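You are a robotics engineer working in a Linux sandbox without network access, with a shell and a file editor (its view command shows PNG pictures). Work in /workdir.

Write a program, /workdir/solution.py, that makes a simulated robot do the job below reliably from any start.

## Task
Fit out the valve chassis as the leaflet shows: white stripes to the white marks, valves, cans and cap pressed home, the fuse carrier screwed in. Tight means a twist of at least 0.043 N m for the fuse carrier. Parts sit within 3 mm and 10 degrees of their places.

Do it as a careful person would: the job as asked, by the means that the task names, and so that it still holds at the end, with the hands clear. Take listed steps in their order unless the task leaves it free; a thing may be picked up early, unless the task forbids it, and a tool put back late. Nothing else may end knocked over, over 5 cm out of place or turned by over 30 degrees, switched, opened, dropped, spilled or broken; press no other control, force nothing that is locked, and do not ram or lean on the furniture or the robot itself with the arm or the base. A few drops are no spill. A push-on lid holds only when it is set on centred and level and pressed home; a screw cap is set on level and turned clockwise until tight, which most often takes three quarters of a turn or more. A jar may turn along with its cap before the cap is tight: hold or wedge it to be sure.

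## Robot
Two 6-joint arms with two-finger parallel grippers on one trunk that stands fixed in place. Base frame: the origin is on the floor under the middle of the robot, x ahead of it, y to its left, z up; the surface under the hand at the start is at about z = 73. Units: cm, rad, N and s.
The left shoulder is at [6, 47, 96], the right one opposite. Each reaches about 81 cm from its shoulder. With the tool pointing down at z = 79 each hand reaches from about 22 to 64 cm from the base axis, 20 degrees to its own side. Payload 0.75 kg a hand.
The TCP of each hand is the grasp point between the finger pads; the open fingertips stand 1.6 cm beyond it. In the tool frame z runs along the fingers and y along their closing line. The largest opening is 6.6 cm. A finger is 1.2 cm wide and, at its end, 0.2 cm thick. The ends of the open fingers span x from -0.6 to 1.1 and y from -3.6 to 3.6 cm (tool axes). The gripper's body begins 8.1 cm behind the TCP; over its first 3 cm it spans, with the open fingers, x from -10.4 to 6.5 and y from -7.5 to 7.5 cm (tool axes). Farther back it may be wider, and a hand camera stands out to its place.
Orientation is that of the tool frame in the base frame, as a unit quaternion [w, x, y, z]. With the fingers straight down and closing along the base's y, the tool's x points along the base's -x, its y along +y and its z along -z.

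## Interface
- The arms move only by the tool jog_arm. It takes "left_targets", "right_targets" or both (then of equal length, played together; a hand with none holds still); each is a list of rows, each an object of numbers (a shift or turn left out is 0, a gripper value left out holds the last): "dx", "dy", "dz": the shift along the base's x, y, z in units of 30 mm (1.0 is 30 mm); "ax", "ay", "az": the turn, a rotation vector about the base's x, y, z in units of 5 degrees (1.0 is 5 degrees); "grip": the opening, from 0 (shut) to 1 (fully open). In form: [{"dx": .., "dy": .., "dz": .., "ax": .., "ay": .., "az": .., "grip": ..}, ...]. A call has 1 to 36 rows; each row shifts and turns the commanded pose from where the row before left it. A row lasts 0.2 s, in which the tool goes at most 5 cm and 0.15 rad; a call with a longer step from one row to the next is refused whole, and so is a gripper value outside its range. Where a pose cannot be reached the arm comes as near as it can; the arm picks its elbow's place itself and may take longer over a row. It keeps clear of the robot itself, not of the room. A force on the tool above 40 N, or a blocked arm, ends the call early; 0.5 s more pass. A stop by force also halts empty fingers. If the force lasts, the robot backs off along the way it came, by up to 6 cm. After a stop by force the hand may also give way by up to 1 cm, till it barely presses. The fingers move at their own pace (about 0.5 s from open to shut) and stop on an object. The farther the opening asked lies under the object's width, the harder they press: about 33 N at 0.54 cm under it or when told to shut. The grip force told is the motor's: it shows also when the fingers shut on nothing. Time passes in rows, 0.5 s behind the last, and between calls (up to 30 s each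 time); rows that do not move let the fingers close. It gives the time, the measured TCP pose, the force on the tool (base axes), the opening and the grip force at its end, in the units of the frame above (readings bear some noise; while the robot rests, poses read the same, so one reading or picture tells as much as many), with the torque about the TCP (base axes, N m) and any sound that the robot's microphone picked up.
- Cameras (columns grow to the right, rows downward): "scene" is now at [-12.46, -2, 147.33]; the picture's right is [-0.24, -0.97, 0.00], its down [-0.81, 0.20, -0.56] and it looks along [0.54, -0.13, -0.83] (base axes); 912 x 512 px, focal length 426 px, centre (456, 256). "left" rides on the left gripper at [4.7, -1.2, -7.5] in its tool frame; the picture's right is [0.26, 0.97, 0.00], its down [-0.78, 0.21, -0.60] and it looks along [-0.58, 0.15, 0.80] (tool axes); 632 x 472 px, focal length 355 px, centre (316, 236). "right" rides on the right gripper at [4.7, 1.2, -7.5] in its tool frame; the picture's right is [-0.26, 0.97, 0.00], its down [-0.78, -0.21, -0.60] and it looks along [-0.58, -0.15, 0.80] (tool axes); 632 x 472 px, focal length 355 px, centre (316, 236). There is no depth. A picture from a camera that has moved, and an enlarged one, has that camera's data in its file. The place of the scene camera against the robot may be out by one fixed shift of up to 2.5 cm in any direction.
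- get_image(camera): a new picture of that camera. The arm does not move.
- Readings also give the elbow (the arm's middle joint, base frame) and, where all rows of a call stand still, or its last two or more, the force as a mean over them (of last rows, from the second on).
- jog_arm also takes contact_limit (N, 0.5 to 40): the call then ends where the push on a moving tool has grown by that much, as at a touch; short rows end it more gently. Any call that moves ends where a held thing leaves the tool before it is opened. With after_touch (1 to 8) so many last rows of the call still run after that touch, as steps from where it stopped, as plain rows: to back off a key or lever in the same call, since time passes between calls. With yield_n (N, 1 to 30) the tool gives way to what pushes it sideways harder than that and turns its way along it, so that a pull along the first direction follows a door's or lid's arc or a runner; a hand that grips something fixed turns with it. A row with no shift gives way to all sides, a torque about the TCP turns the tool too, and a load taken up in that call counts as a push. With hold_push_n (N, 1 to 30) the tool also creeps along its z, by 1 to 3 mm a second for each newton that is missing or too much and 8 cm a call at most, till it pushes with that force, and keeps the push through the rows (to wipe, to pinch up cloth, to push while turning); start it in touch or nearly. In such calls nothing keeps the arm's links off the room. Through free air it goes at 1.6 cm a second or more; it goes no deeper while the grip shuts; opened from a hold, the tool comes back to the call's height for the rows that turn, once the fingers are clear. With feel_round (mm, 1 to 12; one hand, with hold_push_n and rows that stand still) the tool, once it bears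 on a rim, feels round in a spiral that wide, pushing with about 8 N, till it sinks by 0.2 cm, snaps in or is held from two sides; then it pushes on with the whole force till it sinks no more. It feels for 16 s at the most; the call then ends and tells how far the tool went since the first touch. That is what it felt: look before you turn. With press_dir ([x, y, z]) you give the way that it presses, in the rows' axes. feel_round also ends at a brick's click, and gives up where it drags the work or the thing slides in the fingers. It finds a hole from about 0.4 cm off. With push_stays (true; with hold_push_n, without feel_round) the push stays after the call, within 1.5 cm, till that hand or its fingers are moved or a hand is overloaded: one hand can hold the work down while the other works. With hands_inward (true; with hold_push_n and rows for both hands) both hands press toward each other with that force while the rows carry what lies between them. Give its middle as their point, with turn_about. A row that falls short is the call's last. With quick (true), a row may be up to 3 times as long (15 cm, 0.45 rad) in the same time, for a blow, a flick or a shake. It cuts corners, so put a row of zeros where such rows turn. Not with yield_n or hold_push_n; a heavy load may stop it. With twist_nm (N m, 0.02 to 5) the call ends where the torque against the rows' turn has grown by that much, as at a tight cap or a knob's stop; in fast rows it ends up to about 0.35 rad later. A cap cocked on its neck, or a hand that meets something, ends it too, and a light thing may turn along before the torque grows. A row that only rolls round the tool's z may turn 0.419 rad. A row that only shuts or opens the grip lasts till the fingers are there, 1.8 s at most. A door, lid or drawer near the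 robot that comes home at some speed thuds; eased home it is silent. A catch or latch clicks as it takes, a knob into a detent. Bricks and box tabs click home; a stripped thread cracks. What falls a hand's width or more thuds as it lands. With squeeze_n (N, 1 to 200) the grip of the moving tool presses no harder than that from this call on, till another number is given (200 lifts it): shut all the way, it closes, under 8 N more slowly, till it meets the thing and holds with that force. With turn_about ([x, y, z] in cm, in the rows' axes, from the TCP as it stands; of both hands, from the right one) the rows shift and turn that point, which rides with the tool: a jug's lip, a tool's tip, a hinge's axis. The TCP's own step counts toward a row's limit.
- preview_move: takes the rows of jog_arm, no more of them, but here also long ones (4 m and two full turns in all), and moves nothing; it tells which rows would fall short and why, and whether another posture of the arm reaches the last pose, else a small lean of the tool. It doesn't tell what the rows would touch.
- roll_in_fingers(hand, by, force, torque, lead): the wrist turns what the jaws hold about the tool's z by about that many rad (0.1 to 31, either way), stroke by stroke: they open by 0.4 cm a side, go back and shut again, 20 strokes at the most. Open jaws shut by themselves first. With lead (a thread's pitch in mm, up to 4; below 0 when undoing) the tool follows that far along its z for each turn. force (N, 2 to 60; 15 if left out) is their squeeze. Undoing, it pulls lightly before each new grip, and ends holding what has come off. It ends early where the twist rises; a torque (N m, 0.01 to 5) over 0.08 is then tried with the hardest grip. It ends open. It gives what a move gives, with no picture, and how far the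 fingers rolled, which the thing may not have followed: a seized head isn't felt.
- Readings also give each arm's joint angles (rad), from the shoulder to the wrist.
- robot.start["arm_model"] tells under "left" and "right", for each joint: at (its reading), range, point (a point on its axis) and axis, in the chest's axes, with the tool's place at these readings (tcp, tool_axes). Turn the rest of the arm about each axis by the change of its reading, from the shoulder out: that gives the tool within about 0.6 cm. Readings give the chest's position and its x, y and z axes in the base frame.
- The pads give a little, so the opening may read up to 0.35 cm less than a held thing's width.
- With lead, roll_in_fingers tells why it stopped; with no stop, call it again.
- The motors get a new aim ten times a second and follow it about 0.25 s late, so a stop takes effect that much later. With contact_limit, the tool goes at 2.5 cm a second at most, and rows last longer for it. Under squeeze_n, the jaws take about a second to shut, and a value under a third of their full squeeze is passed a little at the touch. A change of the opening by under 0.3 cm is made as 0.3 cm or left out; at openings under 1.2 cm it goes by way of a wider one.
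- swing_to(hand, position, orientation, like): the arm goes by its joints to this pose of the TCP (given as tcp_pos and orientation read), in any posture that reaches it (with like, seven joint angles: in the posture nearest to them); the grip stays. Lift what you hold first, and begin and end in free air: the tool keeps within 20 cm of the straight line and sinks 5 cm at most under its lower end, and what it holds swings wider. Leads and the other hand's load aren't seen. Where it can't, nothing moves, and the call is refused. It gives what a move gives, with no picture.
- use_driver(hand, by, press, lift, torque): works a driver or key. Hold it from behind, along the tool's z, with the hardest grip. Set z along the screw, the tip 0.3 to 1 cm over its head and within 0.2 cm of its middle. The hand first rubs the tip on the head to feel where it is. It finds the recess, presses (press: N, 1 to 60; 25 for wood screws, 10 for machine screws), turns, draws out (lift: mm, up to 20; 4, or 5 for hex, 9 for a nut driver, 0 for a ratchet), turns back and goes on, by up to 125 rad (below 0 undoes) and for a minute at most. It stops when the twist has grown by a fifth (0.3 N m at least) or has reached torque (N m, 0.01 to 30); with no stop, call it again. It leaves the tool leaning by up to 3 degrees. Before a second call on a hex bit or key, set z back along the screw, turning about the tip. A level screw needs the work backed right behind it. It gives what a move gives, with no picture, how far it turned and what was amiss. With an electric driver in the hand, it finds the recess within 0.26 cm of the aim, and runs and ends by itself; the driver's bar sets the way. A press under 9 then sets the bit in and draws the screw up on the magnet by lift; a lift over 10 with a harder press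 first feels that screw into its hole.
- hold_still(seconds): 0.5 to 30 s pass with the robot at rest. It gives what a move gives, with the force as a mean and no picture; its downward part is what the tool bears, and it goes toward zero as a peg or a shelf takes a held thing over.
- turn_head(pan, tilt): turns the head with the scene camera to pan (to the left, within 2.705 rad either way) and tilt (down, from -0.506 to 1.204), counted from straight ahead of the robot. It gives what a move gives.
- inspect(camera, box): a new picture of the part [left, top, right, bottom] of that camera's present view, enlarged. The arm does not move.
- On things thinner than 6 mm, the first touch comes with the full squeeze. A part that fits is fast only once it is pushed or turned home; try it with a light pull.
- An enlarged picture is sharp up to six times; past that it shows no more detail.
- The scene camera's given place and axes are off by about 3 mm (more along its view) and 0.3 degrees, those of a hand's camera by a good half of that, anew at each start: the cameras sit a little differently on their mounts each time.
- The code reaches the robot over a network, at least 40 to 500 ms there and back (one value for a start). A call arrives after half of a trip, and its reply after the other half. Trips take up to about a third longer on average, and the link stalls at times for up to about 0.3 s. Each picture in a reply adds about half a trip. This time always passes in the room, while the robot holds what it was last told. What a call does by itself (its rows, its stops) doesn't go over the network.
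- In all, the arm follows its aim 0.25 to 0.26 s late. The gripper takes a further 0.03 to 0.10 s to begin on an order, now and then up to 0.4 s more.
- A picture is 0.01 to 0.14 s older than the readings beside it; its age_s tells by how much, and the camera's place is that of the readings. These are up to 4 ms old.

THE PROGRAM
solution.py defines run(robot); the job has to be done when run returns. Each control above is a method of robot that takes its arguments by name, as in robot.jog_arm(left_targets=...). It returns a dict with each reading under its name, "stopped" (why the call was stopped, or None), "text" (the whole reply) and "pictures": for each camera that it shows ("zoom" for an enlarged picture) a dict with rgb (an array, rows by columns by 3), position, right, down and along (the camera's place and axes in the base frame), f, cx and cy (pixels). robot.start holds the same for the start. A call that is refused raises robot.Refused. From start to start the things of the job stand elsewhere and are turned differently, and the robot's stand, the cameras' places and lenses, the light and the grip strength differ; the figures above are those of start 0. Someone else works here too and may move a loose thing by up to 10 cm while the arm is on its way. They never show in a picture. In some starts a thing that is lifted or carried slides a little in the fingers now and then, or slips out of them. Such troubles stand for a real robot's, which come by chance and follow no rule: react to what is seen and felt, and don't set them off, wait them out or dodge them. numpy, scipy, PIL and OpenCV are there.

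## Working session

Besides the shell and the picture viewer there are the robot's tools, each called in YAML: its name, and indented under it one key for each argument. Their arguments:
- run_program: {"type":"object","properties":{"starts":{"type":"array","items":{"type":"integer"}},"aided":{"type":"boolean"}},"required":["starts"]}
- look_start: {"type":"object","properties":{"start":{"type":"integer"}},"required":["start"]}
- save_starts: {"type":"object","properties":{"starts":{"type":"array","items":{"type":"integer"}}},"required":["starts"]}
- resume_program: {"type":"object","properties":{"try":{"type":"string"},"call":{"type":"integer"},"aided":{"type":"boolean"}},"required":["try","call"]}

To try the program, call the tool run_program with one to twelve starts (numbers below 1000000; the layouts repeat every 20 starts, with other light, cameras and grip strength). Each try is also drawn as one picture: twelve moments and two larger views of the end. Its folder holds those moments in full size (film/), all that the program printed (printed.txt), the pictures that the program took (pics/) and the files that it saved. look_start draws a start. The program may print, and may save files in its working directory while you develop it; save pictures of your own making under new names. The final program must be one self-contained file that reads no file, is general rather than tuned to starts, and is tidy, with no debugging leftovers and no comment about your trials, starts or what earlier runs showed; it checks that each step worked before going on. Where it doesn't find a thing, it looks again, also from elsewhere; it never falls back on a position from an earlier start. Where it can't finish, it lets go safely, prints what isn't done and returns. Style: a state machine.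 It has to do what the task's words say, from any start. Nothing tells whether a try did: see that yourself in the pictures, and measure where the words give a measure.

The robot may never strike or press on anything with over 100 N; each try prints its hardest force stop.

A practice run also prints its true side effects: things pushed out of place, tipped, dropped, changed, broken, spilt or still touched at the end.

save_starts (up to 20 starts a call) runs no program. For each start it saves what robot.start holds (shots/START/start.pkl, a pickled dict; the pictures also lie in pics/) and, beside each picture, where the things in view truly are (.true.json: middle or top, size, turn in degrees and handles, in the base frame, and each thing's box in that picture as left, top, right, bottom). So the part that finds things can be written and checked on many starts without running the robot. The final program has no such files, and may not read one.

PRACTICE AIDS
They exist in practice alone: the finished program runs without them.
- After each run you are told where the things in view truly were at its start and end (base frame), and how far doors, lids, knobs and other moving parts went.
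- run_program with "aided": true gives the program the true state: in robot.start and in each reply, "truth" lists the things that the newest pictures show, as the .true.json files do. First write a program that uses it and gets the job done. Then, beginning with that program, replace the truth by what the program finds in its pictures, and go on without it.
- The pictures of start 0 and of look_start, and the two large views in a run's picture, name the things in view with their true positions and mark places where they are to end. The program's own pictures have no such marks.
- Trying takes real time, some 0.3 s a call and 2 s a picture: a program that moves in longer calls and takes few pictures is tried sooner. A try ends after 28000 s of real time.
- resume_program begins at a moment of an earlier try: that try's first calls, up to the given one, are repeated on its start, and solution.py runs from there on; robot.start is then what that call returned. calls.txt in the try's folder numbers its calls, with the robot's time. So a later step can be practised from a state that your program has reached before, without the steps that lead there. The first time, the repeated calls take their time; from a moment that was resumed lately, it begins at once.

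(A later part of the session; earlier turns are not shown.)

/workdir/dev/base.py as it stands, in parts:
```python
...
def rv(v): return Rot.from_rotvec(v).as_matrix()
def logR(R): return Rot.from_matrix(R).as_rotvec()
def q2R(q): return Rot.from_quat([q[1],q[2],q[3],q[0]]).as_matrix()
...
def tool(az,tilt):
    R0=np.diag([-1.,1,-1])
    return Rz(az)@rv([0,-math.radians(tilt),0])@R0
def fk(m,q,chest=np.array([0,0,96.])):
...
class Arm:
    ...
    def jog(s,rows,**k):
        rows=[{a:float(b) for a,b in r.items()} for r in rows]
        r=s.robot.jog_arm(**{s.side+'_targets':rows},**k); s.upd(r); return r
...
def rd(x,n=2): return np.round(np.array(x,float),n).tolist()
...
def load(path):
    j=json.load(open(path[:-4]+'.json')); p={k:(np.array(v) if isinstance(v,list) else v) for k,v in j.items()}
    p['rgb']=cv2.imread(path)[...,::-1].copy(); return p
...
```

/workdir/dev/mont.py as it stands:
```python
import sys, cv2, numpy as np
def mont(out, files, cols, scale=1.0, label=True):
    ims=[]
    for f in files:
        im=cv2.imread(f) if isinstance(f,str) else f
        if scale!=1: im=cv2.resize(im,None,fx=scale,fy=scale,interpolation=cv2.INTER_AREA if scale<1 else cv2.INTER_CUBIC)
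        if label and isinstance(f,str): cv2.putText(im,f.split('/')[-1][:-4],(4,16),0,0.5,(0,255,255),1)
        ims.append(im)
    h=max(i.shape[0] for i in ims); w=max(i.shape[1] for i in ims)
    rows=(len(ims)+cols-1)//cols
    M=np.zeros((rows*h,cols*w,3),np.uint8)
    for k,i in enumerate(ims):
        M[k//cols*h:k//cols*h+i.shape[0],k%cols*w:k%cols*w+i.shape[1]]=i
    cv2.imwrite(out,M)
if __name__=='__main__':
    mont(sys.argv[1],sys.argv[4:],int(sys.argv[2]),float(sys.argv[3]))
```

```bash
cd /workdir; cat > dev/ident.py <<'E'
import sys; sys.path.insert(0,'/workdir/dev')
from base import *
from scipy.optimize import least_squares
from scipy import ndimage
def camR(p): return np.stack([p['right'],p['down'],p['along']],1)
def prj(p,R,t,X):
    d=(X-t)@R; return d[:,:2]/d[:,2:]*p['f']+[p['cx'],p['cy']]
def circ(c,r,n,a0=0,a1=2*np.pi):
    a=a0+(np.arange(n)+.5)/n*(a1-a0); u=np.stack([np.cos(a),np.sin(a),0*a],1)
    return np.array(c)+r*u, np.stack([-u[:,1],u[:,0],0*a],1)
def line(a,b,n):
    a=np.array(a,float); b=np.array(b,float); s=((np.arange(n)+.5)/n)[:,None]
    return a+(b-a)*s, np.tile((b-a)/np.linalg.norm(b-a),(n,1))
P0=dict(xf=-3.9,xb=4.4,y1=9.9,y2=3.66,y3=-2.56,y4=-9.24,rr=2.15,rs=1.5,hs=1.4,rh=.42,rp=.88,rph=.13,fx=-.3,fy=-6.6,fr=.85,fh=2.0,fi=.42,m0=-2.9,mw=.15,hx0=-7.8,hx1=7.8,hy0=-13,hy1=13)
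def socks(P): return [(P['xf'],P['y1']),(P['xf'],P['y2']),(P['xf'],P['y3']),(P['xf'],P['y4']),(P['xb'],P['y1']),(P['xb'],P['y2']),(P['xb'],P['y3'])]
def model(P,pins=True):
    C=[]
    for x,y in socks(P):
        C+= [circ([x,y,0],P['rr'],40),circ([x,y,P['hs']],P['rs'],30),circ([x,y,P['hs']],P['rh'],12),circ([x,y,0],P['rs'],30)]
        for s in (-1,1): C.append(line([x+P['m0']+.1,y+s*P['mw'],0],[x-1.8,y+s*P['mw'],0],5))
        C.append(line([x+P['m0'],y-.05,0],[x+P['m0'],y+.05,0],2))
    C+=[circ([P['fx'],P['fy'],P['fh']],P['fr'],20),circ([P['fx'],P['fy'],P['fh']],P['fi'],12),circ([P['fx'],P['fy'],0],P['fr'],20)]
    C+=[line([P['hx0'],-12,0],[P['hx0'],12,0],40),line([P['hx1'],-7,0],[P['hx1'],12,0],40),line([-7,P['hy0'],0],[3,P['hy0'],0],20),line([-7,P['hy1'],0],[7,P['hy1'],0],30)]
    return np.vstack([c[0] for c in C]),np.vstack([c[1] for c in C])
def hidden(X,t,cyl):
    h=np.zeros(len(X),bool); d=t-X
    for x,y,r,z0,z1 in cyl:
        o=X[:,:2]-[x,y]; s0=np.maximum((z0-X[:,2])/d[:,2],0); s1=(z1-.02-X[:,2])/d[:,2]
        s=np.clip(-(o*d[:,:2]).sum(1)/(d[:,:2]**2).sum(1),s0,np.maximum(s0,s1))
        h|=(s1>s0)&(np.linalg.norm(o+d[:,:2]*s[:,None],axis=1)<r-.02)
    return h
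def prep(p,s=0.8):
    return cv2.GaussianBlur(np.sqrt(p['rgb'].astype(np.float32)+4)*16,(0,0),s)
def search(I,uv,n,rad):
    s=np.arange(-rad-1,rad+1.01,.5,dtype=np.float32)
    g=(uv[:,None,:]+n[:,None,:]*s[None,:,None]-OFF).astype(np.float32)
    pr=cv2.remap(I,g[...,0],g[...,1],cv2.INTER_LINEAR,borderMode=cv2.BORDER_REPLICATE)
    G=np.linalg.norm(pr[:,2:]-pr[:,:-2],axis=2); s=s[1:-1]
    pk=(G[:,1:-1]>=G[:,2:])&(G[:,1:-1]>=G[:,:-2])
    sc=np.minimum(G[:,1:-1],25)*pk*np.exp(-.5*(s[1:-1]/(rad*.6))**2)
    k=sc.argmax(1)+1; i=np.arange(len(k)); a,b,c=G[i,k-1],G[i,k],G[i,k+1]
    return s[k]+.25*(a-c)/np.minimum(a-2*b+c,-1e-6), b*(sc.max(1)>0)
OFF=0.5
def normals(p,R,t,X,T):
    uv=prj(p,R,t,X); d=prj(p,R,t,X+.01*T)-uv; d/=np.linalg.norm(d,axis=1,keepdims=True)+1e-12
    return uv,np.stack([-d[:,1],d[:,0]],1)
def finger_mask(p,side):
    m=np.zeros(p['rgb'].shape[:2],np.uint8)
    if side=='left': polys=[[(0,120),(207,118),(206,165),(30,472),(0,472)],[(433,176),(632,280),(632,472),(485,472),(415,210)]]
    elif side=='right': polys=[[(632-x,y) for x,y in q] for q in [[(0,120),(207,118),(206,165),(30,472),(0,472)],[(433,176),(632,280),(632,472),(485,472),(415,210)]]]
    else: polys=[]
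    for q in polys: cv2.fillPoly(m,[np.array(q)],1)
    return cv2.dilate(m,np.ones((13,13)))>0
def visible(p,uv,mask):
    h,w=mask.shape; ok=(uv[:,0]>3)&(uv[:,0]<w-4)&(uv[:,1]>3)&(uv[:,1]<h-4)
    ok[ok]&=~mask[uv[ok,1].astype(int),uv[ok,0].astype(int)]
    return ok
def cyls(P): return [(x,y,P['rs'],0,P['hs']) for x,y in socks(P)]+[(P['fx'],P['fy'],P['fr'],0,P['fh']),(5.2,-10.4,3.0,0,4.4)]
def coarse(p,R,t,X,T,mask,P,rng=60):
    I=prep(p,1.5); gx=cv2.Sobel(I,-1,1,0)/8; gy=cv2.Sobel(I,-1,0,1)/8
    ch=[]
    for k in range(8):
        a=k*np.pi/8; g=np.linalg.norm(gx*np.cos(a)+gy*np.sin(a),axis=2); o=np.linalg.norm(-gx*np.sin(a)+gy*np.cos(a),axis=2)
        e=np.clip(g-o,0,6)*~mask; ch.append(np.pad(cv2.GaussianBlur(e.astype(np.float32),(0,0),1.5),rng+2))
    best=(-1,)
    v=~hidden(X,t,cyls(P))
    for sc in (-.04,-.02,0,.02,.04):
      for roll in np.radians(np.arange(-6,6.1,1.5)):
        R1=R@rv([0,0,roll]); t1=t+R[:,2]*sc*25; uv,n=normals(p,R1,t1,X[v],T[v]); ok=visible(p,uv,np.zeros_like(mask)); uv=uv[ok].astype(int); k=np.round(np.arctan2(n[ok,1],n[ok,0])/(np.pi/8)).astype(int)%8
        S=sum(ch[kk][vv+2:vv+3+2*rng:2,uu+2:uu+3+2*rng:2] for (uu,vv),kk in zip(uv,k))
        j=np.unravel_index(S.argmax(),S.shape)
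        if S[j]>best[0]: best=(S[j],R1@rv([(j[0]*2-rng)/p['f'],-(j[1]*2-rng)/p['f'],0]),t1)
    return best[1],best[2]
def refine(p,R,t,P,mask,rads=(8,6,4,3,2,2)):
    X,T=model(P); I=prep(p)
    for rad in rads:
        uv,n=normals(p,R,t,X,T); ok=visible(p,uv,mask)&~hidden(X,t,cyls(P))
        off,st=search(I,uv,n,rad); ok&=st>4; tgt=(uv*n).sum(1)+off
        f=lambda x:((prj(p,R@rv(x[:3]),t+x[3:],X[ok])*n[ok]).sum(1)-tgt[ok])
        s=least_squares(f,np.zeros(6),loss='cauchy',f_scale=rad/4,x_scale=[.03]*3+[1]*3); R=R@rv(s.x[:3]); t=t+s.x[3:]
    return R,t,(ok,n,tgt),np.median(abs(s.fun))
def draw(p,R,t,P,up=1):
    X,T=model(P); uv=prj(p,R,t,X)[~hidden(X,t,cyls(P))]; im=cv2.resize(p['rgb'][...,::-1],None,fx=up,fy=up)
    for u in uv: cv2.circle(im,(int((u[0]*up-.5)*8),int((u[1]*up-.5)*8)),6,(0,255,0),-1,cv2.LINE_AA,3)
    return im
if __name__=='__main__':
    from mont import mont
    C=np.array([52.3,-3,76.]); V=[]; P=dict(P0)
    for run in ['004_start0','004_start1','004_start22']:
        st,log=pickle.load(open(f'runs/{run}/log.pkl','rb'))
        for e in log:
            if e[0]!='pic': continue
            p=e[5]; m=finger_mask(p,e[1]); R,t=coarse(p,camR(p),p['position']-C,*model(P),m,P); R,t,c,res=refine(p,R,t,P,m)
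            V.append(dict(run=run,side=e[1],p=p,R=R,t=t,c=c,m=m,r=e[4],res=res,st=st))
            print(run,e[1],rd(res),c[0].sum(),rd(t+C-p['position']),rd(np.degrees(logR(R@camR(p).T))),flush=True)
    pickle.dump(V,open('dev/V.pkl','wb'))
    mont('view/a.png',[draw(v['p'],v['R'],v['t'],P) for v in V[:24:4]],3)
E
time python3 dev/ident.py
```

```text
004_start0 left 0.33 684 [0.46, 1.11, 0.55] [-3.71, 3.01, -2.65]
004_start0 left 0.29 554 [0.31, 0.69, 0.19] [-2.38, 2.98, -0.03]
004_start0 left 0.33 596 [0.33, 0.74, 0.14] [-2.26, 1.88, 0.92]
004_start0 left 0.34 772 [0.51, 0.78, 0.21] [-3.24, 1.19, 0.69]
004_start0 left 0.33 631 [0.25, 0.93, 0.24] [-1.54, 4.3, -0.35]
004_start0 left 0.33 618 [0.32, 0.78, 0.06] [-1.67, 1.34, 1.76]
004_start0 left 0.33 683 [0.28, 0.91, 0.04] [-1.42, 2.79, 0.96]
004_start0 left 0.32 668 [0.28, 0.85, 0.18] [-3.38, 2.68, -1.12]
004_start0 left 0.25 626 [0.14, 0.63, 0.29] [-2.15, 3.26, -0.46]
004_start0 left 0.29 573 [0.25, 0.7, 0.19] [-2.37, 2.99, -0.1]
004_start0 left 0.34 674 [0.56, 1.1, 0.61] [-3.68, 3.24, -2.68]
004_start0 left 0.3 561 [0.29, 0.71, 0.18] [-2.42, 3.01, -0.0]
004_start0 right 0.37 673 [-0.29, 0.62, -0.96] [-2.22, -2.21, 1.74]
004_start0 right 0.35 630 [-0.23, 0.42, -0.73] [-2.4, -2.31, 2.94]
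004_start0 right 0.4 643 [-0.16, 0.35, -0.63] [-2.45, -2.47, 3.18]
004_start0 right 0.35 779 [-0.05, 0.29, -0.57] [-2.54, -2.49, 2.85]
004_start0 right 0.36 653 [-0.31, 0.45, -0.9] [-2.21, -2.27, 2.85]
004_start0 right 0.35 691 [-0.09, 0.29, -0.69] [-2.27, -2.57, 3.35]
004_start0 right 0.34 695 [-0.21, 0.42, -0.65] [-2.31, -2.15, 3.41]
004_start0 right 0.36 670 [-0.06, 0.39, -0.71] [-2.22, -2.22, 2.44]
004_start0 right 0.33 686 [-0.24, 0.53, -0.67] [-2.38, -2.46, 2.66]
004_start0 right 0.35 670 [-0.19, 0.39, -0.73] [-2.38, -2.33, 2.9]
004_start0 right 0.38 673 [-0.32, 0.57, -0.95] [-2.13, -2.25, 1.77]
004_start0 right 0.36 632 [-0.22, 0.44, -0.75] [-2.44, -2.35, 2.91]
004_start1 left 0.84 344 [0.14, 0.7, -0.39] [-3.46, 6.23, -4.54]
004_start1 left 0.3 608 [1.03, -0.38, 0.66] [2.83, -2.41, -0.83]
004_start1 left 0.28 602 [0.27, 0.18, -0.46] [4.82, -0.13, -1.91]
004_start1 left 0.32 765 [0.27, 0.21, -0.24] [4.48, 0.96, -2.64]
004_start1 left 0.32 572 [0.67, 0.16, -0.52] [3.9, -2.49, -0.02]
004_start1 left 0.29 655 [0.16, 0.22, -0.55] [4.44, 0.34, -2.59]
004_start1 left 0.3 656 [0.63, 0.29, -0.57] [4.27, -1.66, -1.07]
004_start1 left 0.28 586 [0.38, -0.0, -0.27] [5.01, -0.65, -0.3]
004_start1 left 0.29 547 [0.49, 0.07, -0.54] [4.9, -1.51, -0.4]
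004_start1 left 0.28 522 [0.52, 0.14, -0.48] [4.76, -1.1, -0.79]
004_start1 left 0.77 291 [0.26, -0.22, -0.81] [-1.01, 8.43, -2.8]
004_start1 left 0.32 700 [1.36, -0.84, 1.49] [1.35, -3.63, -0.82]
004_start1 right 0.39 635 [0.05, -0.03, -0.83] [-2.46, 0.04, -1.01]
004_start1 right 0.42 601 [0.32, 0.13, -0.47] [-1.97, -0.28, -0.38]
004_start1 right 0.4 641 [0.27, 0.15, -0.46] [-1.71, 0.27, 0.18]
004_start1 right 0.32 752 [0.22, 0.24, -0.5] [-1.56, 0.52, 0.47]
004_start1 right 0.37 606 [0.34, 0.05, -0.53] [-1.46, -1.07, -0.77]
004_start1 right 0.34 664 [0.27, 0.18, -0.59] [-1.21, 0.48, 0.61]
004_start1 right 0.31 685 [0.43, 0.13, -0.45] [-1.52, -0.4, -0.29]
004_start1 right 0.35 666 [0.36, 0.14, -0.39] [-2.05, -0.07, -0.53]
004_start1 right 0.32 649 [0.3, 0.16, -0.4] [-1.98, -0.38, -0.56]
004_start1 right 0.37 649 [0.36, 0.14, -0.43] [-1.91, -0.26, -0.41]
004_start1 right 0.37 634 [0.02, -0.05, -0.67] [-2.06, -0.32, -1.03]
004_start1 right 0.41 604 [0.36, 0.1, -0.46] [-1.88, -0.24, -0.35]
004_start22 left 0.33 637 [0.13, 0.42, -0.62] [0.75, 0.56, 1.62]
004_start22 left 0.26 526 [0.25, 0.15, -0.48] [0.63, 0.51, 1.78]
004_start22 left 0.3 579 [0.08, 0.17, -0.45] [0.6, 0.99, 1.59]
004_start22 left 0.33 770 [0.08, 0.25, -0.28] [0.65, 1.5, 1.26]
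004_start22 left 0.33 606 [0.44, 0.26, -0.47] [-0.02, -0.06, 1.75]
004_start22 left 0.27 621 [0.05, 0.16, -0.45] [0.43, 1.26, 1.42]
004_start22 left 0.32 700 [0.31, 0.28, -0.51] [0.06, 0.52, 1.7]
004_start22 left 0.28 639 [0.05, 0.09, -0.36] [1.02, 0.46, 1.78]
004_start22 left 0.26 587 [0.12, 0.04, -0.51] [0.83, 0.32, 1.86]
004_start22 left 0.3 577 [0.25, 0.2, -0.4] [0.53, 0.67, 1.76]
004_start22 left 0.34 660 [0.13, 0.37, -0.48] [0.58, 0.39, 1.66]
004_start22 left 0.28 536 [0.24, 0.15, -0.46] [0.68, 0.55, 1.79]
004_start22 right 0.38 664 [-0.28, -0.46, -0.07] [-1.78, 0.91, 2.75]
004_start22 right 0.42 572 [-0.18, -0.42, -0.15] [-2.76, 0.29, 2.61]
004_start22 right 0.37 659 [0.0, -0.7, -0.23] [-2.43, 0.1, 2.82]
004_start22 right 0.35 797 [0.21, -0.7, -0.18] [-1.51, -0.05, 3.24]
004_start22 right 0.39 611 [-0.17, -0.23, -0.43] [-3.05, 0.3, 1.98]
004_start22 right 0.32 679 [-0.02, -0.69, -0.46] [-2.48, -0.2, 2.79]
004_start22 right 0.34 627 [-0.02, -0.63, -0.36] [-3.23, -0.23, 2.02]
004_start22 right 0.32 687 [0.13, -0.56, 0.08] [-1.84, 0.65, 2.85]
004_start22 right 0.32 632 [-0.17, -0.44, -0.07] [-2.71, 0.3, 2.54]
004_start22 right 0.41 625 [-0.1, -0.42, -0.09] [-2.77, 0.37, 2.58]
004_start22 right 0.38 665 [-0.15, -0.32, -0.02] [-1.81, 0.85, 2.75]
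004_start22 right 0.41 564 [-0.17, -0.39, -0.16] [-2.8, 0.24, 2.6]
real	0m26.309s
user	0m24.826s
sys	0m1.413s
```

View /workdir/view/a.png

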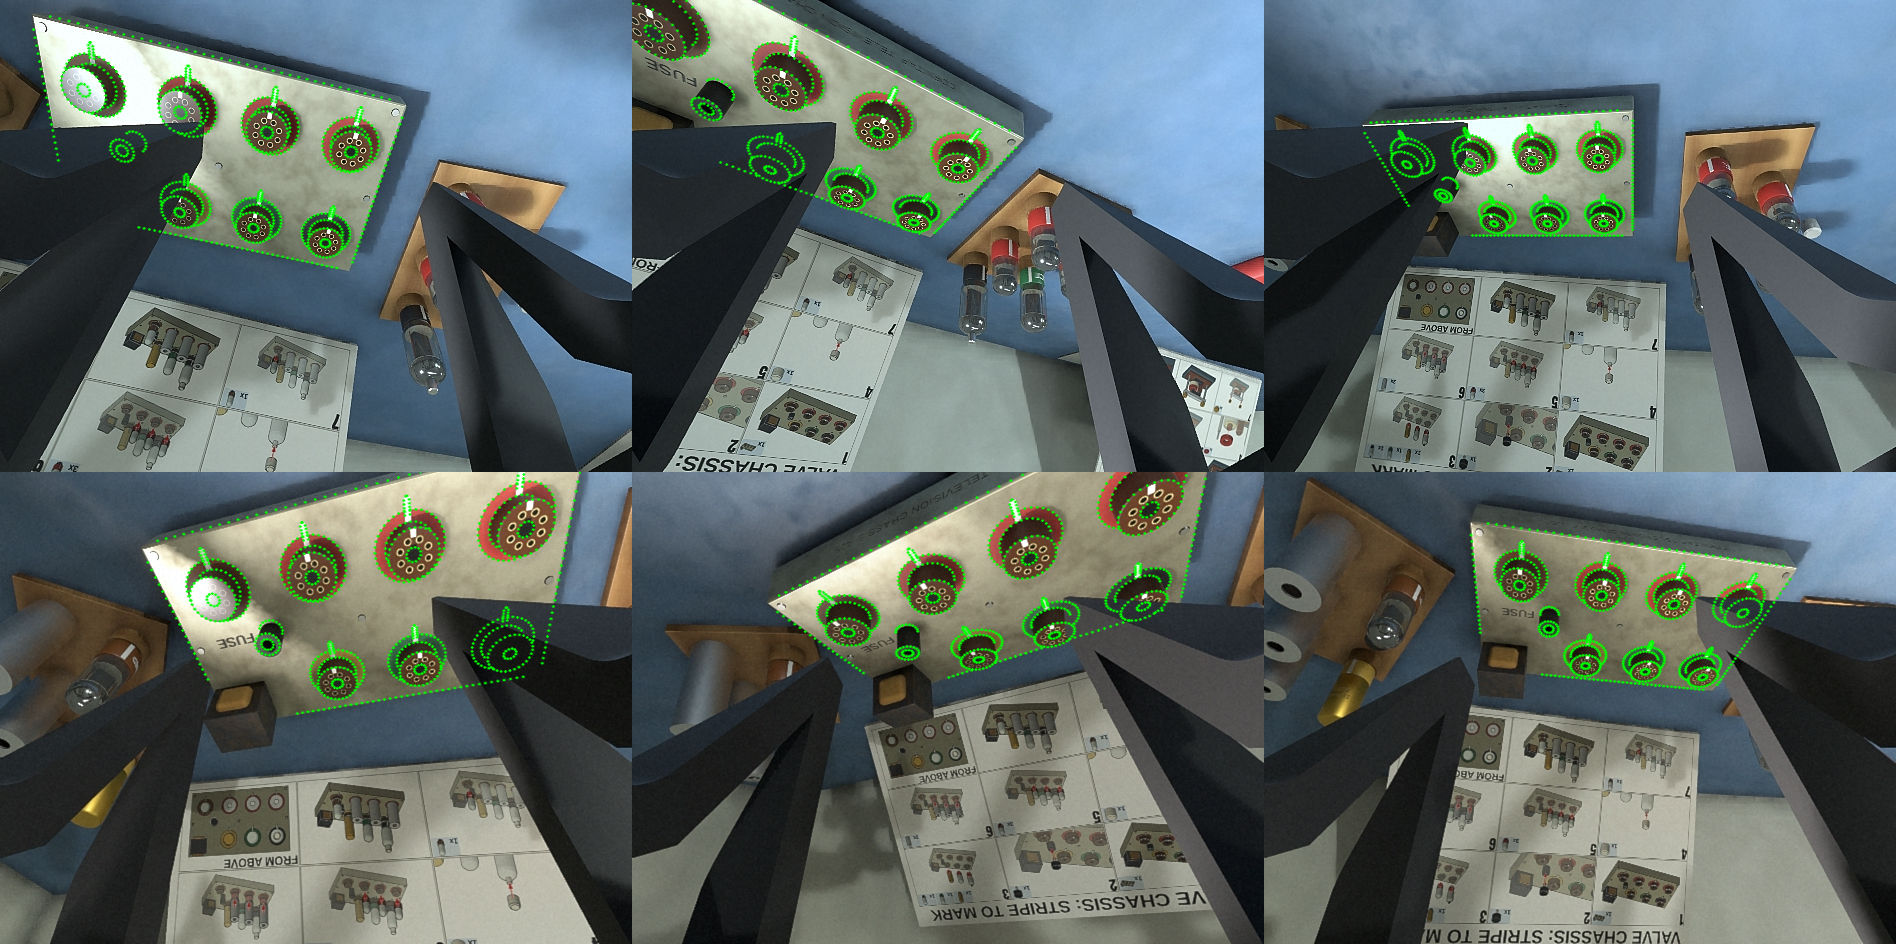

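```bash
cd /workdir; cat > dev/ba.py <<'E'
import sys; sys.path.insert(0,'/workdir/dev')
from ident import *
import ident
from scipy.sparse import lil_matrix
V=pickle.load(open('dev/V.pkl','rb')); V=[v for v in V if v['res']<.45 and np.linalg.norm(v['t']+[52.3,-3,76]-v['p']['position'])<1.4 and not(v['run']=='004_start1' and v['side']=='left' and v['t'][2]+76-v['p']['position'][2]>0)]
P=dict(P0); keys=[k for k in P if k not in('hy0','hy1','hx0')]
for it in range(5):
    # Schur complement Gauss-Newton
    H=np.zeros((len(keys),)*2); g=np.zeros(len(keys)); X,T=model(P)
    dX=[(model({**P,k:P[k]+1e-3})[0]-X)/1e-3 for k in keys]; rs=[]
    for v in V:
        v['R'],v['t'],(ok,n,tgt),res=refine(v['p'],v['R'],v['t'],P,v['m'],rads=(3,2)); rs.append(res)
        f=lambda R,t,X:((prj(v['p'],R,t,X[ok])*n[ok]).sum(1)-tgt[ok])
        r=f(v['R'],v['t'],X); w=np.sqrt(1/(1+(r/.7)**2))
        A=np.stack([(f(v['R']@rv(e[:3]*1e-4),v['t']+e[3:]*1e-4,X)-r)/1e-4 for e in np.eye(6)],1)*w[:,None]
        B=np.stack([(f(v['R'],v['t'],X+d*1e-4)-r)/1e-4 for d in dX],1)*w[:,None]
        B=B-A@np.linalg.lstsq(A,B,rcond=None)[0]; H+=B.T@B; g+=B.T@(r*w)
    d=-np.linalg.solve(H+np.eye(len(keys))*10,g)
    for k,x in zip(keys,d): P[k]+=x
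    print(np.mean(rs),{k:round(float(x),3) for k,x in P.items()})
pickle.dump((V,P),open('dev/V2.pkl','wb'))
E
time python3 dev/ba.py
```

```text
0.33498155915687716 {'xf': -3.94, 'xb': 4.33, 'y1': 9.881, 'y2': 3.639, 'y3': -2.6, 'y4': -9.258, 'rr': 2.147, 'rs': 1.512, 'hs': 1.432, 'rh': 0.441, 'rp': 0.88, 'rph': 0.13, 'fx': -0.268, 'fy': -6.636, 'fr': 0.861, 'fh': 1.93, 'fi': 0.409, 'm0': -2.839, 'mw': 0.173, 'hx0': -7.8, 'hx1': 7.794, 'hy0': -13.0, 'hy1': 13.0}
0.21742381310026393 {'xf': -3.967, 'xb': 4.296, 'y1': 9.874, 'y2': 3.627, 'y3': -2.618, 'y4': -9.269, 'rr': 2.147, 'rs': 1.515, 'hs': 1.438, 'rh': 0.448, 'rp': 0.88, 'rph': 0.13, 'fx': -0.202, 'fy': -6.65, 'fr': 0.881, 'fh': 1.831, 'fi': 0.411, 'm0': -2.825, 'mw': 0.177, 'hx0': -7.8, 'hx1': 7.77, 'hy0': -13.0, 'hy1': 13.0}
0.20831657475852136 {'xf': -3.985, 'xb': 4.278, 'y1': 9.871, 'y2': 3.62, 'y3': -2.626, 'y4': -9.276, 'rr': 2.147, 'rs': 1.516, 'hs': 1.439, 'rh': 0.452, 'rp': 0.88, 'rph': 0.13, 'fx': -0.173, 'fy': -6.657, 'fr': 0.895, 'fh': 1.778, 'fi': 0.411, 'm0': -2.822, 'mw': 0.178, 'hx0': -7.8, 'hx1': 7.753, 'hy0': -13.0, 'hy1': 13.0}
0.20195354698428267 {'xf': -3.998, 'xb': 4.266, 'y1': 9.868, 'y2': 3.616, 'y3': -2.632, 'y4': -9.282, 'rr': 2.147, 'rs': 1.516, 'hs': 1.439, 'rh': 0.454, 'rp': 0.88, 'rph': 0.13, 'fx': -0.174, 'fy': -6.663, 'fr': 0.898, 'fh': 1.765, 'fi': 0.409, 'm0': -2.821, 'mw': 0.178, 'hx0': -7.8, 'hx1': 7.741, 'hy0': -13.0, 'hy1': 13.0}
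0.20006206750799319 {'xf': -4.007, 'xb': 4.258, 'y1': 9.867, 'y2': 3.615, 'y3': -2.634, 'y4': -9.285, 'rr': 2.148, 'rs': 1.516, 'hs': 1.439, 'rh': 0.454, 'rp': 0.88, 'rph': 0.13, 'fx': -0.18, 'fy': -6.665, 'fr': 0.899, 'fh': 1.761, 'fi': 0.409, 'm0': -2.821, 'mw': 0.178, 'hx0': -7.8, 'hx1': 7.734, 'hy0': -13.0, 'hy1': 13.0}
real	0m6.465s
user	0m11.796s
sys	0m0.712s
```

```bash
cd /workdir; cat > dev/em.py <<'E'
import sys; sys.path.insert(0,'/workdir/dev')
from ident import *
V,P=pickle.load(open('dev/V2.pkl','rb')); C=np.array([52.3,-3,76.])
for run in ['004_start0','004_start1','004_start22']:
  for side in ('left','right'):
    W=[v for v in V if v['run']==run and v['side']==side]; m=W[0]['st']['arm_model'][side]
    print(run,side)
    for v in W:
        q=np.array(v['r'][side+'_joint angles']); p,R=fk(m,q); pr=np.array(v['r'][side+'_tcp_pos']); Rr=q2R(v['r'][side+'_orientation'])
        Rc=camR(v['p']); dR=v['R']@Rc.T; tcp=v['t']+C+dR@(pr-v['p']['position'])
        print('  fk',rd(p-pr),'mount',rd(Rr.T@(v['p']['position']-pr)),'| rot tool',rd(np.degrees(logR(Rr.T@dR@Rr))),'tcp',rd(tcp-pr),'tool',rd(Rr.T@(tcp-pr)),'q',rd(q[[0,1,3,4,5,6]],1))
E
python3 dev/em.py | sed -n '1,26p;50,62p'
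```

```text
004_start0 left
  fk [-0.05, -0.04, -0.06] mount [4.82, -1.27, -7.47] | rot tool [3.51, 3.27, 2.55] tcp [0.05, 0.29, 0.35] tool [-0.05, 0.29, -0.35] q [0.8, 1.0, 0.2, 0.0, 1.9, 0.8]
  fk [-0.04, 0.0, -0.05] mount [4.84, -1.3, -7.51] | rot tool [3.21, 2.19, -0.65] tcp [-0.16, 0.41, 0.06] tool [0.27, 0.33, -0.12] q [0.9, 0.5, 1.3, -0.1, 1.1, 0.6]
  fk [0.01, 0.07, -0.04] mount [4.81, -1.31, -7.54] | rot tool [2.51, -0.23, -2.01] tcp [0.14, 0.66, 0.2] tool [0.26, 0.56, -0.35] q [0.8, 0.4, 1.7, 0.0, 0.7, -0.0]
  fk [-0.01, 0.01, 0.01] mount [4.74, -1.34, -7.5] | rot tool [1.66, -2.71, -1.46] tcp [0.33, 0.57, 0.56] tool [0.15, 0.48, -0.7] q [0.6, 0.4, 1.6, 0.4, 0.8, -0.9]
  fk [0.03, 0.03, 0.07] mount [4.86, -1.25, -7.51] | rot tool [0.28, 4.69, 0.11] tcp [-0.19, 0.62, -0.27] tool [0.14, 0.65, 0.23] q [1.1, 0.7, 1.0, -0.4, 1.3, 1.5]
  fk [-0.0, 0.01, 0.0] mount [4.78, -1.31, -7.52] | rot tool [1.02, -0.21, -2.64] tcp [0.32, 0.94, 0.12] tool [0.3, 0.88, -0.36] q [0.8, 0.1, 2.1, 0.1, 0.3, -0.1]
  fk [0.02, 0.01, -0.06] mount [4.79, -1.29, -7.52] | rot tool [1.52, 2.28, -1.99] tcp [-0.01, 0.89, -0.2] tool [0.38, 0.83, 0.01] q [1.0, 0.4, 1.7, -0.5, 0.7, 0.9]
  fk [0.04, 0.06, 0.05] mount [4.77, -1.29, -7.5] | rot tool [4.49, -0.36, 0.79] tcp [-0.19, 0.34, 0.27] tool [0.35, 0.1, -0.3] q [0.8, 0.6, 1.0, 0.0, 1.4, -0.0]
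  fk [-0.02, -0.01, 0.02] mount [4.81, -1.31, -7.49] | rot tool [3.36, 2.5, -0.26] tcp [-0.3, 0.4, 0.12] tool [0.37, 0.27, -0.22] q [1.0, 0.3, 1.4, -0.1, 1.2, 0.6]
  fk [-0.07, 0.0, -0.03] mount [4.82, -1.28, -7.5] | rot tool [3.26, 2.17, -0.66] tcp [-0.21, 0.44, 0.07] tool [0.31, 0.34, -0.15] q [0.9, 0.5, 1.3, -0.1, 1.1, 0.6]
  fk [0.01, -0.0, 0.05] mount [4.8, -1.27, -7.46] | rot tool [3.46, 3.37, 2.57] tcp [0.09, 0.27, 0.38] tool [-0.09, 0.27, -0.38] q [0.8, 1.0, 0.2, -0.0, 1.9, 0.8]
  fk [-0.02, -0.05, -0.01] mount [4.78, -1.33, -7.54] | rot tool [3.25, 2.17, -0.68] tcp [-0.19, 0.45, 0.04] tool [0.31, 0.36, -0.12] q [0.9, 0.5, 1.3, -0.1, 1.1, 0.6]
004_start0 right
  fk [-0.06, 0.02, -0.01] mount [4.71, 1.22, -7.59] | rot tool [1.91, -2.06, -1.81] tcp [-0.02, 0.33, -0.7] tool [0.02, 0.33, 0.7] q [0.8, 1.1, 0.2, 0.0, 1.8, 0.8]
  fk [-0.02, 0.01, -0.06] mount [4.7, 1.23, -7.56] | rot tool [1.93, -1.42, -3.62] tcp [-0.06, 0.36, -0.55] tool [0.06, 0.37, 0.55] q [0.9, 0.5, 1.3, -0.1, 1.1, 0.6]
  fk [0.01, 0.01, 0.07] mount [4.71, 1.22, -7.59] | rot tool [1.66, -0.15, -4.37] tcp [-0.21, 0.38, -0.63] tool [0.15, 0.42, 0.62] q [0.7, 0.4, 1.7, 0.0, 0.6, -0.1]
  fk [0.02, -0.02, -0.02] mount [4.71, 1.24, -7.56] | rot tool [1.61, 1.51, -3.94] tcp [-0.24, 0.18, -0.74] tool [0.24, 0.28, 0.71] q [0.5, 0.4, 1.6, 0.4, 0.8, -0.9]
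  fk [-0.02, -0.01, 0.02] mount [4.68, 1.22, -7.58] | rot tool [0.07, -2.59, -3.23] tcp [-0.08, 0.53, -0.43] tool [0.37, 0.5, 0.29] q [1.1, 0.7, 1.1, -0.5, 1.3, 1.4]
  fk [-0.0, 0.01, 0.02] mount [4.7, 1.23, -7.57] | rot tool [0.96, -0.14, -4.72] tcp [-0.36, 0.45, -0.57] tool [0.27, 0.57, 0.52] q [0.7, 0.2, 2.1, 0.2, 0.3, -0.2]
  fk [-0.01, 0.01, 0.04] mount [4.71, 1.21, -7.55] | rot tool [0.65, -1.34, -4.46] tcp [-0.26, 0.61, -0.46] tool [0.26, 0.66, 0.39] q [0.9, 0.4, 1.7, -0.5, 0.6, 0.9]
  fk [0.01, 0.0, 0.03] mount [4.73, 1.25, -7.6] | rot tool [2.8, -0.18, -2.8] tcp [0.01, 0.19, -0.7] tool [-0.08, 0.13, 0.71] q [0.7, 0.6, 1.0, 0.0, 1.4, -0.0]
  fk [-0.04, -0.01, -0.08] mount [4.71, 1.19, -7.56] | rot tool [1.98, -1.53, -3.42] tcp [-0.01, 0.38, -0.49] tool [0.0, 0.36, 0.51] q [0.9, 0.3, 1.4, -0.1, 1.2, 0.6]
  fk [-0.05, 0.02, -0.03] mount [4.72, 1.27, -7.57] | rot tool [1.9, -1.39, -3.63] tcp [-0.03, 0.34, -0.54] tool [0.05, 0.33, 0.54] q [0.9, 0.5, 1.4, -0.1, 1.1, 0.6]
  fk [-0.04, 0.05, 0.01] mount [4.7, 1.21, -7.54] | rot tool [1.86, -2.07, -1.85] tcp [-0.04, 0.32, -0.68] tool [0.04, 0.32, 0.68] q [0.8, 1.1, 0.3, -0.0, 1.8, 0.8]
  fk [0.02, -0.02, 0.01] mount [4.72, 1.21, -7.57] | rot tool [1.95, -1.4, -3.61] tcp [-0.04, 0.36, -0.56] tool [0.05, 0.36, 0.56] q [0.9, 0.5, 1.3, -0.1, 1.1, 0.6]
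  fk [-0.03, 0.0, -0.07] mount [4.8, -1.33, -7.55] | rot tool [-1.03, 0.83, -1.74] tcp [-0.04, 0.51, -0.53] tool [0.04, 0.51, 0.53] q [0.8, 1.0, 0.3, 0.0, 1.8, 0.8]
  fk [0.07, 0.03, 0.03] mount [4.78, -1.34, -7.5] | rot tool [-0.75, 0.89, -1.58] tcp [0.1, 0.41, -0.4] tool [0.14, 0.42, 0.38] q [0.9, 0.5, 1.3, -0.1, 1.1, 0.6]
  fk [0.04, 0.02, 0.03] mount [4.75, -1.32, -7.48] | rot tool [-0.18, 1.17, -1.57] tcp [0.01, 0.42, -0.51] tool [0.47, 0.31, 0.34] q [0.8, 0.4, 1.7, 0.0, 0.7, -0.0]
  fk [0.01, -0.01, 0.03] mount [4.67, -1.36, -7.44] | rot tool [0.52, 1.05, -1.67] tcp [-0.05, 0.4, -0.4] tool [0.52, 0.1, 0.2] q [0.6, 0.4, 1.6, 0.4, 0.8, -0.8]
  fk [0.05, -0.03, 0.08] mount [4.79, -1.31, -7.52] | rot tool [-0.99, 0.2, -1.61] tcp [0.29, 0.34, -0.35] tool [-0.18, 0.26, 0.47] q [1.1, 0.7, 1.0, -0.4, 1.3, 1.5]
  fk [0.0, -0.01, 0.05] mount [4.76, -1.36, -7.51] | rot tool [-0.04, 1.23, -1.52] tcp [0.02, 0.41, -0.57] tool [0.54, 0.31, 0.31] q [0.8, 0.1, 2.1, 0.1, 0.3, -0.1]
  fk [-0.01, -0.02, -0.05] mount [4.78, -1.35, -7.49] | rot tool [-0.76, 0.67, -1.52] tcp [0.21, 0.48, -0.49] tool [0.21, 0.53, 0.43] q [1.0, 0.4, 1.7, -0.5, 0.7, 0.9]
  fk [-0.02, -0.03, 0.04] mount [4.72, -1.32, -7.48] | rot tool [-0.28, 1.15, -1.71] tcp [0.04, 0.39, -0.32] tool [0.27, 0.31, 0.29] q [0.8, 0.6, 1.0, 0.0, 1.4, -0.0]
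  fk [-0.04, -0.01, -0.08] mount [4.79, -1.34, -7.47] | rot tool [-0.9, 0.81, -1.59] tcp [0.06, 0.38, -0.39] tool [0.17, 0.38, 0.36] q [1.0, 0.3, 1.4, -0.1, 1.2, 0.6]
  fk [0.06, -0.0, 0.03] mount [4.75, -1.33, -7.46] | rot tool [-0.7, 0.89, -1.62] tcp [0.09, 0.42, -0.4] tool [0.16, 0.43, 0.37] q [0.9, 0.5, 1.3, -0.1, 1.1, 0.6]
  fk [0.03, 0.02, 0.05] mount [4.77, -1.31, -7.54] | rot tool [-0.84, 0.64, -1.77] tcp [-0.02, 0.46, -0.39] tool [0.02, 0.46, 0.39] q [0.8, 1.0, 0.3, 0.0, 1.8, 0.8]
  fk [0.02, 0.01, 0.03] mount [4.75, -1.34, -7.47] | rot tool [-0.71, 0.93, -1.63] tcp [0.09, 0.43, -0.4] tool [0.14, 0.44, 0.37] q [0.9, 0.5, 1.3, -0.1, 1.1, 0.6]
004_start22 right
```

```bash
cd /workdir; cat > dev/em2.py <<'E'
import sys; sys.path.insert(0,'/workdir/dev')
from ident import *
V,P=pickle.load(open('dev/V2.pkl','rb')); C=np.array([52.3,-3,76.]); J=[0,1,3,4,5,6]
def ik(m,q,p,R):
    q=q.copy()
    def f(x):
        qq=q.copy(); qq[J]=x; a,B=fk(m,qq); return np.r_[a-p,logR(B@R.T)*20,(x-q[J])*3]
    q[J]=least_squares(f,q[J]).x; return q
for run in ['004_start0','004_start1','004_start22']:
  for side in ('left','right'):
    W=[v for v in V if v['run']==run and v['side']==side]; m=W[0]['st']['arm_model'][side]
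    for v in W:
        v['q']=np.array(v['r'][side+'_joint angles'])
    for name,nx in [('off+tool',12),('off+tool+base',18),('off+tool+base+gain',24)]:
        def f(x):
            x=np.r_[x,np.zeros(24-len(x))]; out=[]
            for v in W:
                q=v['q'].copy(); p0,R0=fk(m,q); q[J]+=x[:6]+x[18:24]*(q[J]-[.8,.5,1.3,0,1.1,.5]); p1,R1=fk(m,q)
                Rc=camR(v['p']); pc=v['p']['position']
                p1=p1+R1@x[6:9]; R1=R1@rv(x[9:12]); p1=rv(x[15:18])@(p1-C)+C+x[12:15]; R1=rv(x[15:18])@R1
                D=R1@R0.T; Rc1=D@Rc; pc1=p1+D@(pc-p0)
                E=v['R']@Rc1.T
                out+=list((v['t']+C+E@(C-pc1))-C)+list(np.degrees(logR(E))*.2)
            return np.r_[out,x*np.r_[[.1]*6,[.01]*3,[.1]*3,[.01]*3,[1]*3,[.3]*6]]
        s=least_squares(f,np.zeros(nx)); r=s.fun[:-24].reshape(-1,6); x=np.r_[s.x,np.zeros(24-nx)]
        print(run,side,name,'rms',rd(r[:,:3].std()),rd(r[:,3:].std()*5),'off',rd(np.degrees(x[:6]),1),'tool',rd(x[6:9]),rd(np.degrees(x[9:12]),1),'base',rd(x[12:15]),rd(np.degrees(x[15:18]),1),rd(np.degrees(x[18:]),1))
E
python3 dev/em2.py
```

```text
004_start0 left off+tool rms 0.03 0.11 off [-1.7, -0.5, 0.7, 4.4, -0.2, -1.4] tool [0.1, 0.07, -0.13] [0.3, 0.1, 1.5] base [0.0, 0.0, 0.0] [0.0, 0.0, 0.0] [0.0, 0.0, 0.0, 0.0, 0.0, 0.0]
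004_start0 left off+tool+base rms 0.03 0.08 off [-1.4, -0.4, 0.6, 4.4, -0.2, -1.3] tool [0.04, -0.08, -0.18] [-0.0, 0.2, 1.4] base [0.13, 0.16, 0.13] [-0.5, -0.0, -0.1] [0.0, 0.0, 0.0, 0.0, 0.0, 0.0]
004_start0 left off+tool+base+gain rms 0.02 0.08 off [-1.3, 0.5, 0.6, 4.3, -0.3, -1.3] tool [0.03, -0.13, 0.28] [-0.2, 0.3, 1.3] base [0.3, 0.12, 1.65] [-1.2, -0.5, -0.1] [0.5, 0.2, 0.2, -0.3, -0.1, 0.2]
004_start0 right off+tool rms 0.02 0.09 off [0.9, 0.4, 0.2, -2.4, -0.9, -0.9] tool [0.11, 0.11, 0.19] [0.5, -0.1, -0.7] base [0.0, 0.0, 0.0] [0.0, 0.0, 0.0] [0.0, 0.0, 0.0, 0.0, 0.0, 0.0]
004_start0 right off+tool+base rms 0.02 0.04 off [0.7, 0.3, 0.1, -2.3, -0.7, -0.9] tool [0.04, 0.01, 0.04] [0.2, 0.0, -0.9] base [-0.13, 0.12, -0.34] [-0.3, -0.3, -0.1] [0.0, 0.0, 0.0, 0.0, 0.0, 0.0]
004_start0 right off+tool+base+gain rms 0.01 0.04 off [0.7, 0.4, 0.2, -2.3, -0.7, -0.9] tool [0.01, 0.02, 0.23] [0.2, 0.0, -0.9] base [-0.07, 0.16, 0.08] [-0.1, -0.4, -0.1] [0.4, 0.2, 0.2, -0.1, 0.1, 0.1]
004_start1 left off+tool rms 0.11 0.12 off [0.3, 1.5, -1.2, -3.8, 2.6, 0.4] tool [-0.17, -0.24, -0.26] [0.1, 0.4, 0.4] base [0.0, 0.0, 0.0] [0.0, 0.0, 0.0] [0.0, 0.0, 0.0, 0.0, 0.0, 0.0]
004_start1 left off+tool+base rms 0.03 0.06 off [0.8, -0.7, 0.8, -3.6, 2.6, 0.3] tool [0.15, -0.12, -0.25] [0.0, 0.0, -0.2] base [0.94, -0.45, -0.88] [0.6, 0.2, -0.2] [0.0, 0.0, 0.0, 0.0, 0.0, 0.0]
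004_start1 left off+tool+base+gain rms 0.02 0.06 off [0.8, -0.4, 0.4, -3.6, 2.8, 0.3] tool [0.07, -0.16, -0.24] [0.0, 0.1, -0.2] base [0.87, -0.31, -0.76] [0.5, 0.1, -0.2] [0.1, 0.2, 0.3, -0.0, 0.2, -0.1]
004_start1 right off+tool rms 0.06 0.11 off [0.4, 1.1, -1.1, -1.6, 1.3, 0.5] tool [-0.04, -0.2, 0.15] [-0.0, 0.0, 0.5] base [0.0, 0.0, 0.0] [0.0, 0.0, 0.0] [0.0, 0.0, 0.0, 0.0, 0.0, 0.0]
004_start1 right off+tool+base rms 0.05 0.11 off [0.5, 2.0, -1.4, -1.6, 1.5, 0.5] tool [-0.11, -0.12, -0.17] [0.3, 0.3, 0.5] base [0.25, 0.14, 0.55] [1.0, -0.6, 0.0] [0.0, 0.0, 0.0, 0.0, 0.0, 0.0]
004_start1 right off+tool+base+gain rms 0.05 0.1 off [0.4, 0.2, -1.6, -1.6, 1.7, 0.5] tool [-0.14, -0.15, -0.18] [0.2, 0.2, 0.4] base [-0.24, -0.28, -1.47] [-0.3, 0.6, 0.0] [-0.1, 0.5, 0.5, 0.7, 0.4, -0.0]
004_start22 left off+tool rms 0.05 0.09 off [-0.4, 0.7, -0.5, -0.2, 1.0, 0.7] tool [0.17, -0.04, -0.04] [0.1, 0.1, -0.7] base [0.0, 0.0, 0.0] [0.0, 0.0, 0.0] [0.0, 0.0, 0.0, 0.0, 0.0, 0.0]
004_start22 left off+tool+base rms 0.05 0.09 off [-0.0, 1.5, -0.9, -0.2, 1.1, 0.9] tool [0.09, -0.18, -0.29] [-0.2, 0.4, -0.9] base [0.4, 0.13, 0.59] [-0.8, -0.6, -0.1] [0.0, 0.0, 0.0, 0.0, 0.0, 0.0]
004_start22 left off+tool+base+gain rms 0.04 0.07 off [0.0, -0.3, -1.1, -0.2, 1.3, 0.9] tool [0.07, -0.18, -0.21] [-0.2, 0.3, -0.9] base [-0.11, 0.73, -1.72] [0.7, 0.8, -0.2] [-0.0, 0.4, 0.4, 0.8, 0.2, -0.0]
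004_start22 right off+tool rms 0.05 0.06 off [-0.3, 0.6, -0.5, -0.5, 1.4, -1.6] tool [0.38, 0.03, -0.18] [0.0, 0.1, -1.6] base [0.0, 0.0, 0.0] [0.0, 0.0, 0.0] [0.0, 0.0, 0.0, 0.0, 0.0, 0.0]
004_start22 right off+tool+base rms 0.04 0.08 off [-0.0, 0.7, -0.6, -0.5, 1.8, -1.5] tool [0.4, 0.03, -0.53] [0.1, 0.1, -1.4] base [0.39, 0.06, -0.17] [0.3, -0.3, 0.1] [0.0, 0.0, 0.0, 0.0, 0.0, 0.0]
004_start22 right off+tool+base+gain rms 0.03 0.06 off [0.0, 0.6, -0.9, -0.4, 1.8, -1.4] tool [0.33, 0.06, -0.45] [0.1, 0.2, -1.4] base [0.21, -0.23, -0.47] [-0.0, -0.0, 0.1] [0.0, 0.3, 0.5, 0.2, 0.3, -0.1]
```

```bash
cd /workdir; cat >> dev/base.py <<'E'
JJ=[0,1,3,4,5,6]
def jac(m,q):
    p,R=fk(m,q); Jm=np.zeros((6,6))
    for k,j in enumerate(JJ):
        qq=np.array(q,float); qq[j]+=1e-5; a,B=fk(m,qq); Jm[:,k]=np.r_[a-p,logR(B@R.T)]/1e-5
    return Jm
def ik(m,q,p,R):
    q=np.array(q,float)
    for i in range(30):
        a,B=fk(m,q); e=np.r_[p-a,logR(R@B.T)]
        if abs(e).max()<1e-5: break
        d=np.linalg.solve(jac(m,q),e); q[JJ]+=d*min(1,.3/abs(d).max())
    return q
E
cat > solution.py <<'E'
import sys, os; sys.path.insert(0,'/workdir/dev')
from base import *
def run(robot):
    A={s:Arm(robot,s) for s in ('left','right')}
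    log=[]; rng=np.random.default_rng(0)
    for side,sg in (('left',-1),('right',1)):
        a=A[side]; m=robot.start['arm_model'][side]
        def cmdq(qs,tag,still=3):
            rows=[]
            for q in qs:
                p,R=fk(m,q); rows+=a.rows(p-a.cp,logR(R@a.cR.T),4,.12); a.cp=p; a.cR=R
            r=a.jog(rows+[{}]*still); log.append((tag,side,qs[-1].copy(),r))
        q0=ik(m,a.q,np.array([48,-8*sg,96.]),tool(40*sg,30))
        cmdq([q0],'go')
        for i in range(16):
            q=q0.copy(); q[JJ]+=rng.uniform(-.07,.07,6); cmdq([q],'rand')
            if i%4==0:
                for k in range(2): log.append(('wait',side,q.copy(),robot.hold_still(seconds=2)))
        for i in range(8):
            q=q0.copy(); q[JJ]+=rng.uniform(-.07,.07,6); qs=[q]
            for k,amp in enumerate([1,-.8,.6,-.45,.3,-.15,0]):
                qq=q.copy(); qq[JJ]+=amp*np.array([.008,.015,.025,.03,.025,.02])*[1,1,1,1,1,1]; qs.append(qq)
            cmdq(qs,'dither')
        for i in range(24):
            q[JJ]+=np.array([.002,.003,.004,.004,.004,.004])*(1 if i<12 else -1); cmdq([q],'step',2)
        cmdq([ik(m,a.q,np.array([30,-40*sg,105.]),tool(0,0))],'go')
    pickle.dump((robot.start,log),open('log.pkl','wb'))
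E
python3 - <<'E'
import pickle,numpy as np,cv2,sys
sys.path.insert(0,'dev')
from base import *
from mont import mont
ims=[]
for s in range(8):
    d=pickle.load(open(f'shots/{s}/start.pkl','rb')); p=d['pictures']['left']
    R=q2R(d['left_orientation']); print(rd(R.T@(p['position']-d['left_tcp_pos'])),rd(R.T@p['along'],3),rd(R.T@p['right'],3))
    im=p['rgb'][100:240,160:480,::-1].copy(); im[:,[45,273]]=(0,255,0); im[[22,82]]=(0,255,0); ims.append(im)
mont('view/a.png',ims,2,2)
E
```

```text
[4.82, -1.25, -7.44] [-0.577, 0.153, 0.802] [0.255, 0.967, -0.001]
[4.83, -1.21, -7.47] [-0.576, 0.153, 0.803] [0.255, 0.967, -0.002]
[4.66, -1.34, -7.44] [-0.575, 0.152, 0.804] [0.257, 0.966, 0.001]
[4.58, -1.23, -7.47] [-0.578, 0.155, 0.801] [0.257, 0.967, -0.002]
[4.8, -1.32, -7.48] [-0.577, 0.153, 0.802] [0.257, 0.966, 0.001]
[4.72, -1.15, -7.5] [-0.576, 0.153, 0.803] [0.257, 0.966, -0.0]
[4.81, -1.33, -7.45] [-0.576, 0.154, 0.803] [0.257, 0.966, -0.001]
[4.61, -1.22, -7.47] [-0.576, 0.154, 0.803] [0.258, 0.966, -0.001]
```

run_program:
  starts: [0]

```text
start 0: the program ran to its end; ended at 217 s after 116 calls; force stops 0; side effects: none; picture: runs/005_start0/film.png
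truly, at the start (base frame, cm): fuse carrier middle [57.3, -25.7, 75.3], turned 57.0 degrees; black valve middle [64.6, 18.2, 79.2], turned -103.0 degrees; green valve middle [61.2, 24.1, 78.4], turned -43.0 degrees; plug-in capacitor middle [62.7, -29.3, 78.3], turned -88.0 degrees; white top cap middle [61.3, 30.1, 73.8], turned 121.0 degrees; red valve middle [51.6, 17.7, 77.6], turned -63.0 degrees; red valve middle [54.6, 23.8, 77.6], turned -128.0 degrees; red valve middle [58.1, 18.0, 77.6], turned -78.0 degrees; screening can middle [48.4, -27.1, 77.7], turned 57.0 degrees; screening can middle [54.0, -30.8, 77.7], turned 57.0 degrees; screening can middle [59.6, -34.4, 77.7], turned 57.0 degrees; brown valve middle [51.8, -22.2, 78.1], turned -153.0 degrees; small valve stand middle [55.6, -28.2, 74.2], turned -123.0 degrees; valve chassis middle [52.3, -3.0, 76.7], turned -90.0 degrees; valve stand middle [58.0, 21.0, 74.2], turned -88.0 degrees
truly, at the end (base frame, cm): fuse carrier middle [57.3, -25.7, 75.3], turned 57.0 degrees; black valve middle [64.6, 18.2, 79.2], turned -103.0 degrees; green valve middle [61.2, 24.1, 78.4], turned -43.0 degrees; plug-in capacitor middle [62.7, -29.3, 78.3], turned -88.0 degrees; white top cap middle [61.3, 30.1, 73.8], turned 121.0 degrees; red valve middle [51.6, 17.7, 77.6], turned -63.0 degrees; red valve middle [54.6, 23.8, 77.6], turned -128.0 degrees; red valve middle [58.1, 18.0, 77.6], turned -78.0 degrees; screening can middle [48.4, -27.1, 77.7], turned 57.0 degrees; screening can middle [54.0, -30.8, 77.7], turned 57.0 degrees; screening can middle [59.6, -34.4, 77.7], turned 57.0 degrees; brown valve middle [51.8, -22.2, 78.1], turned -153.0 degrees; scrap tray middle [51.8, 49.0, 74.2], turned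 -90.0 degrees; new winding middle [47.8, 61.0, 74.7], turned 90.0 degrees; small valve stand middle [55.6, -28.2, 74.2], turned -123.0 degrees
```

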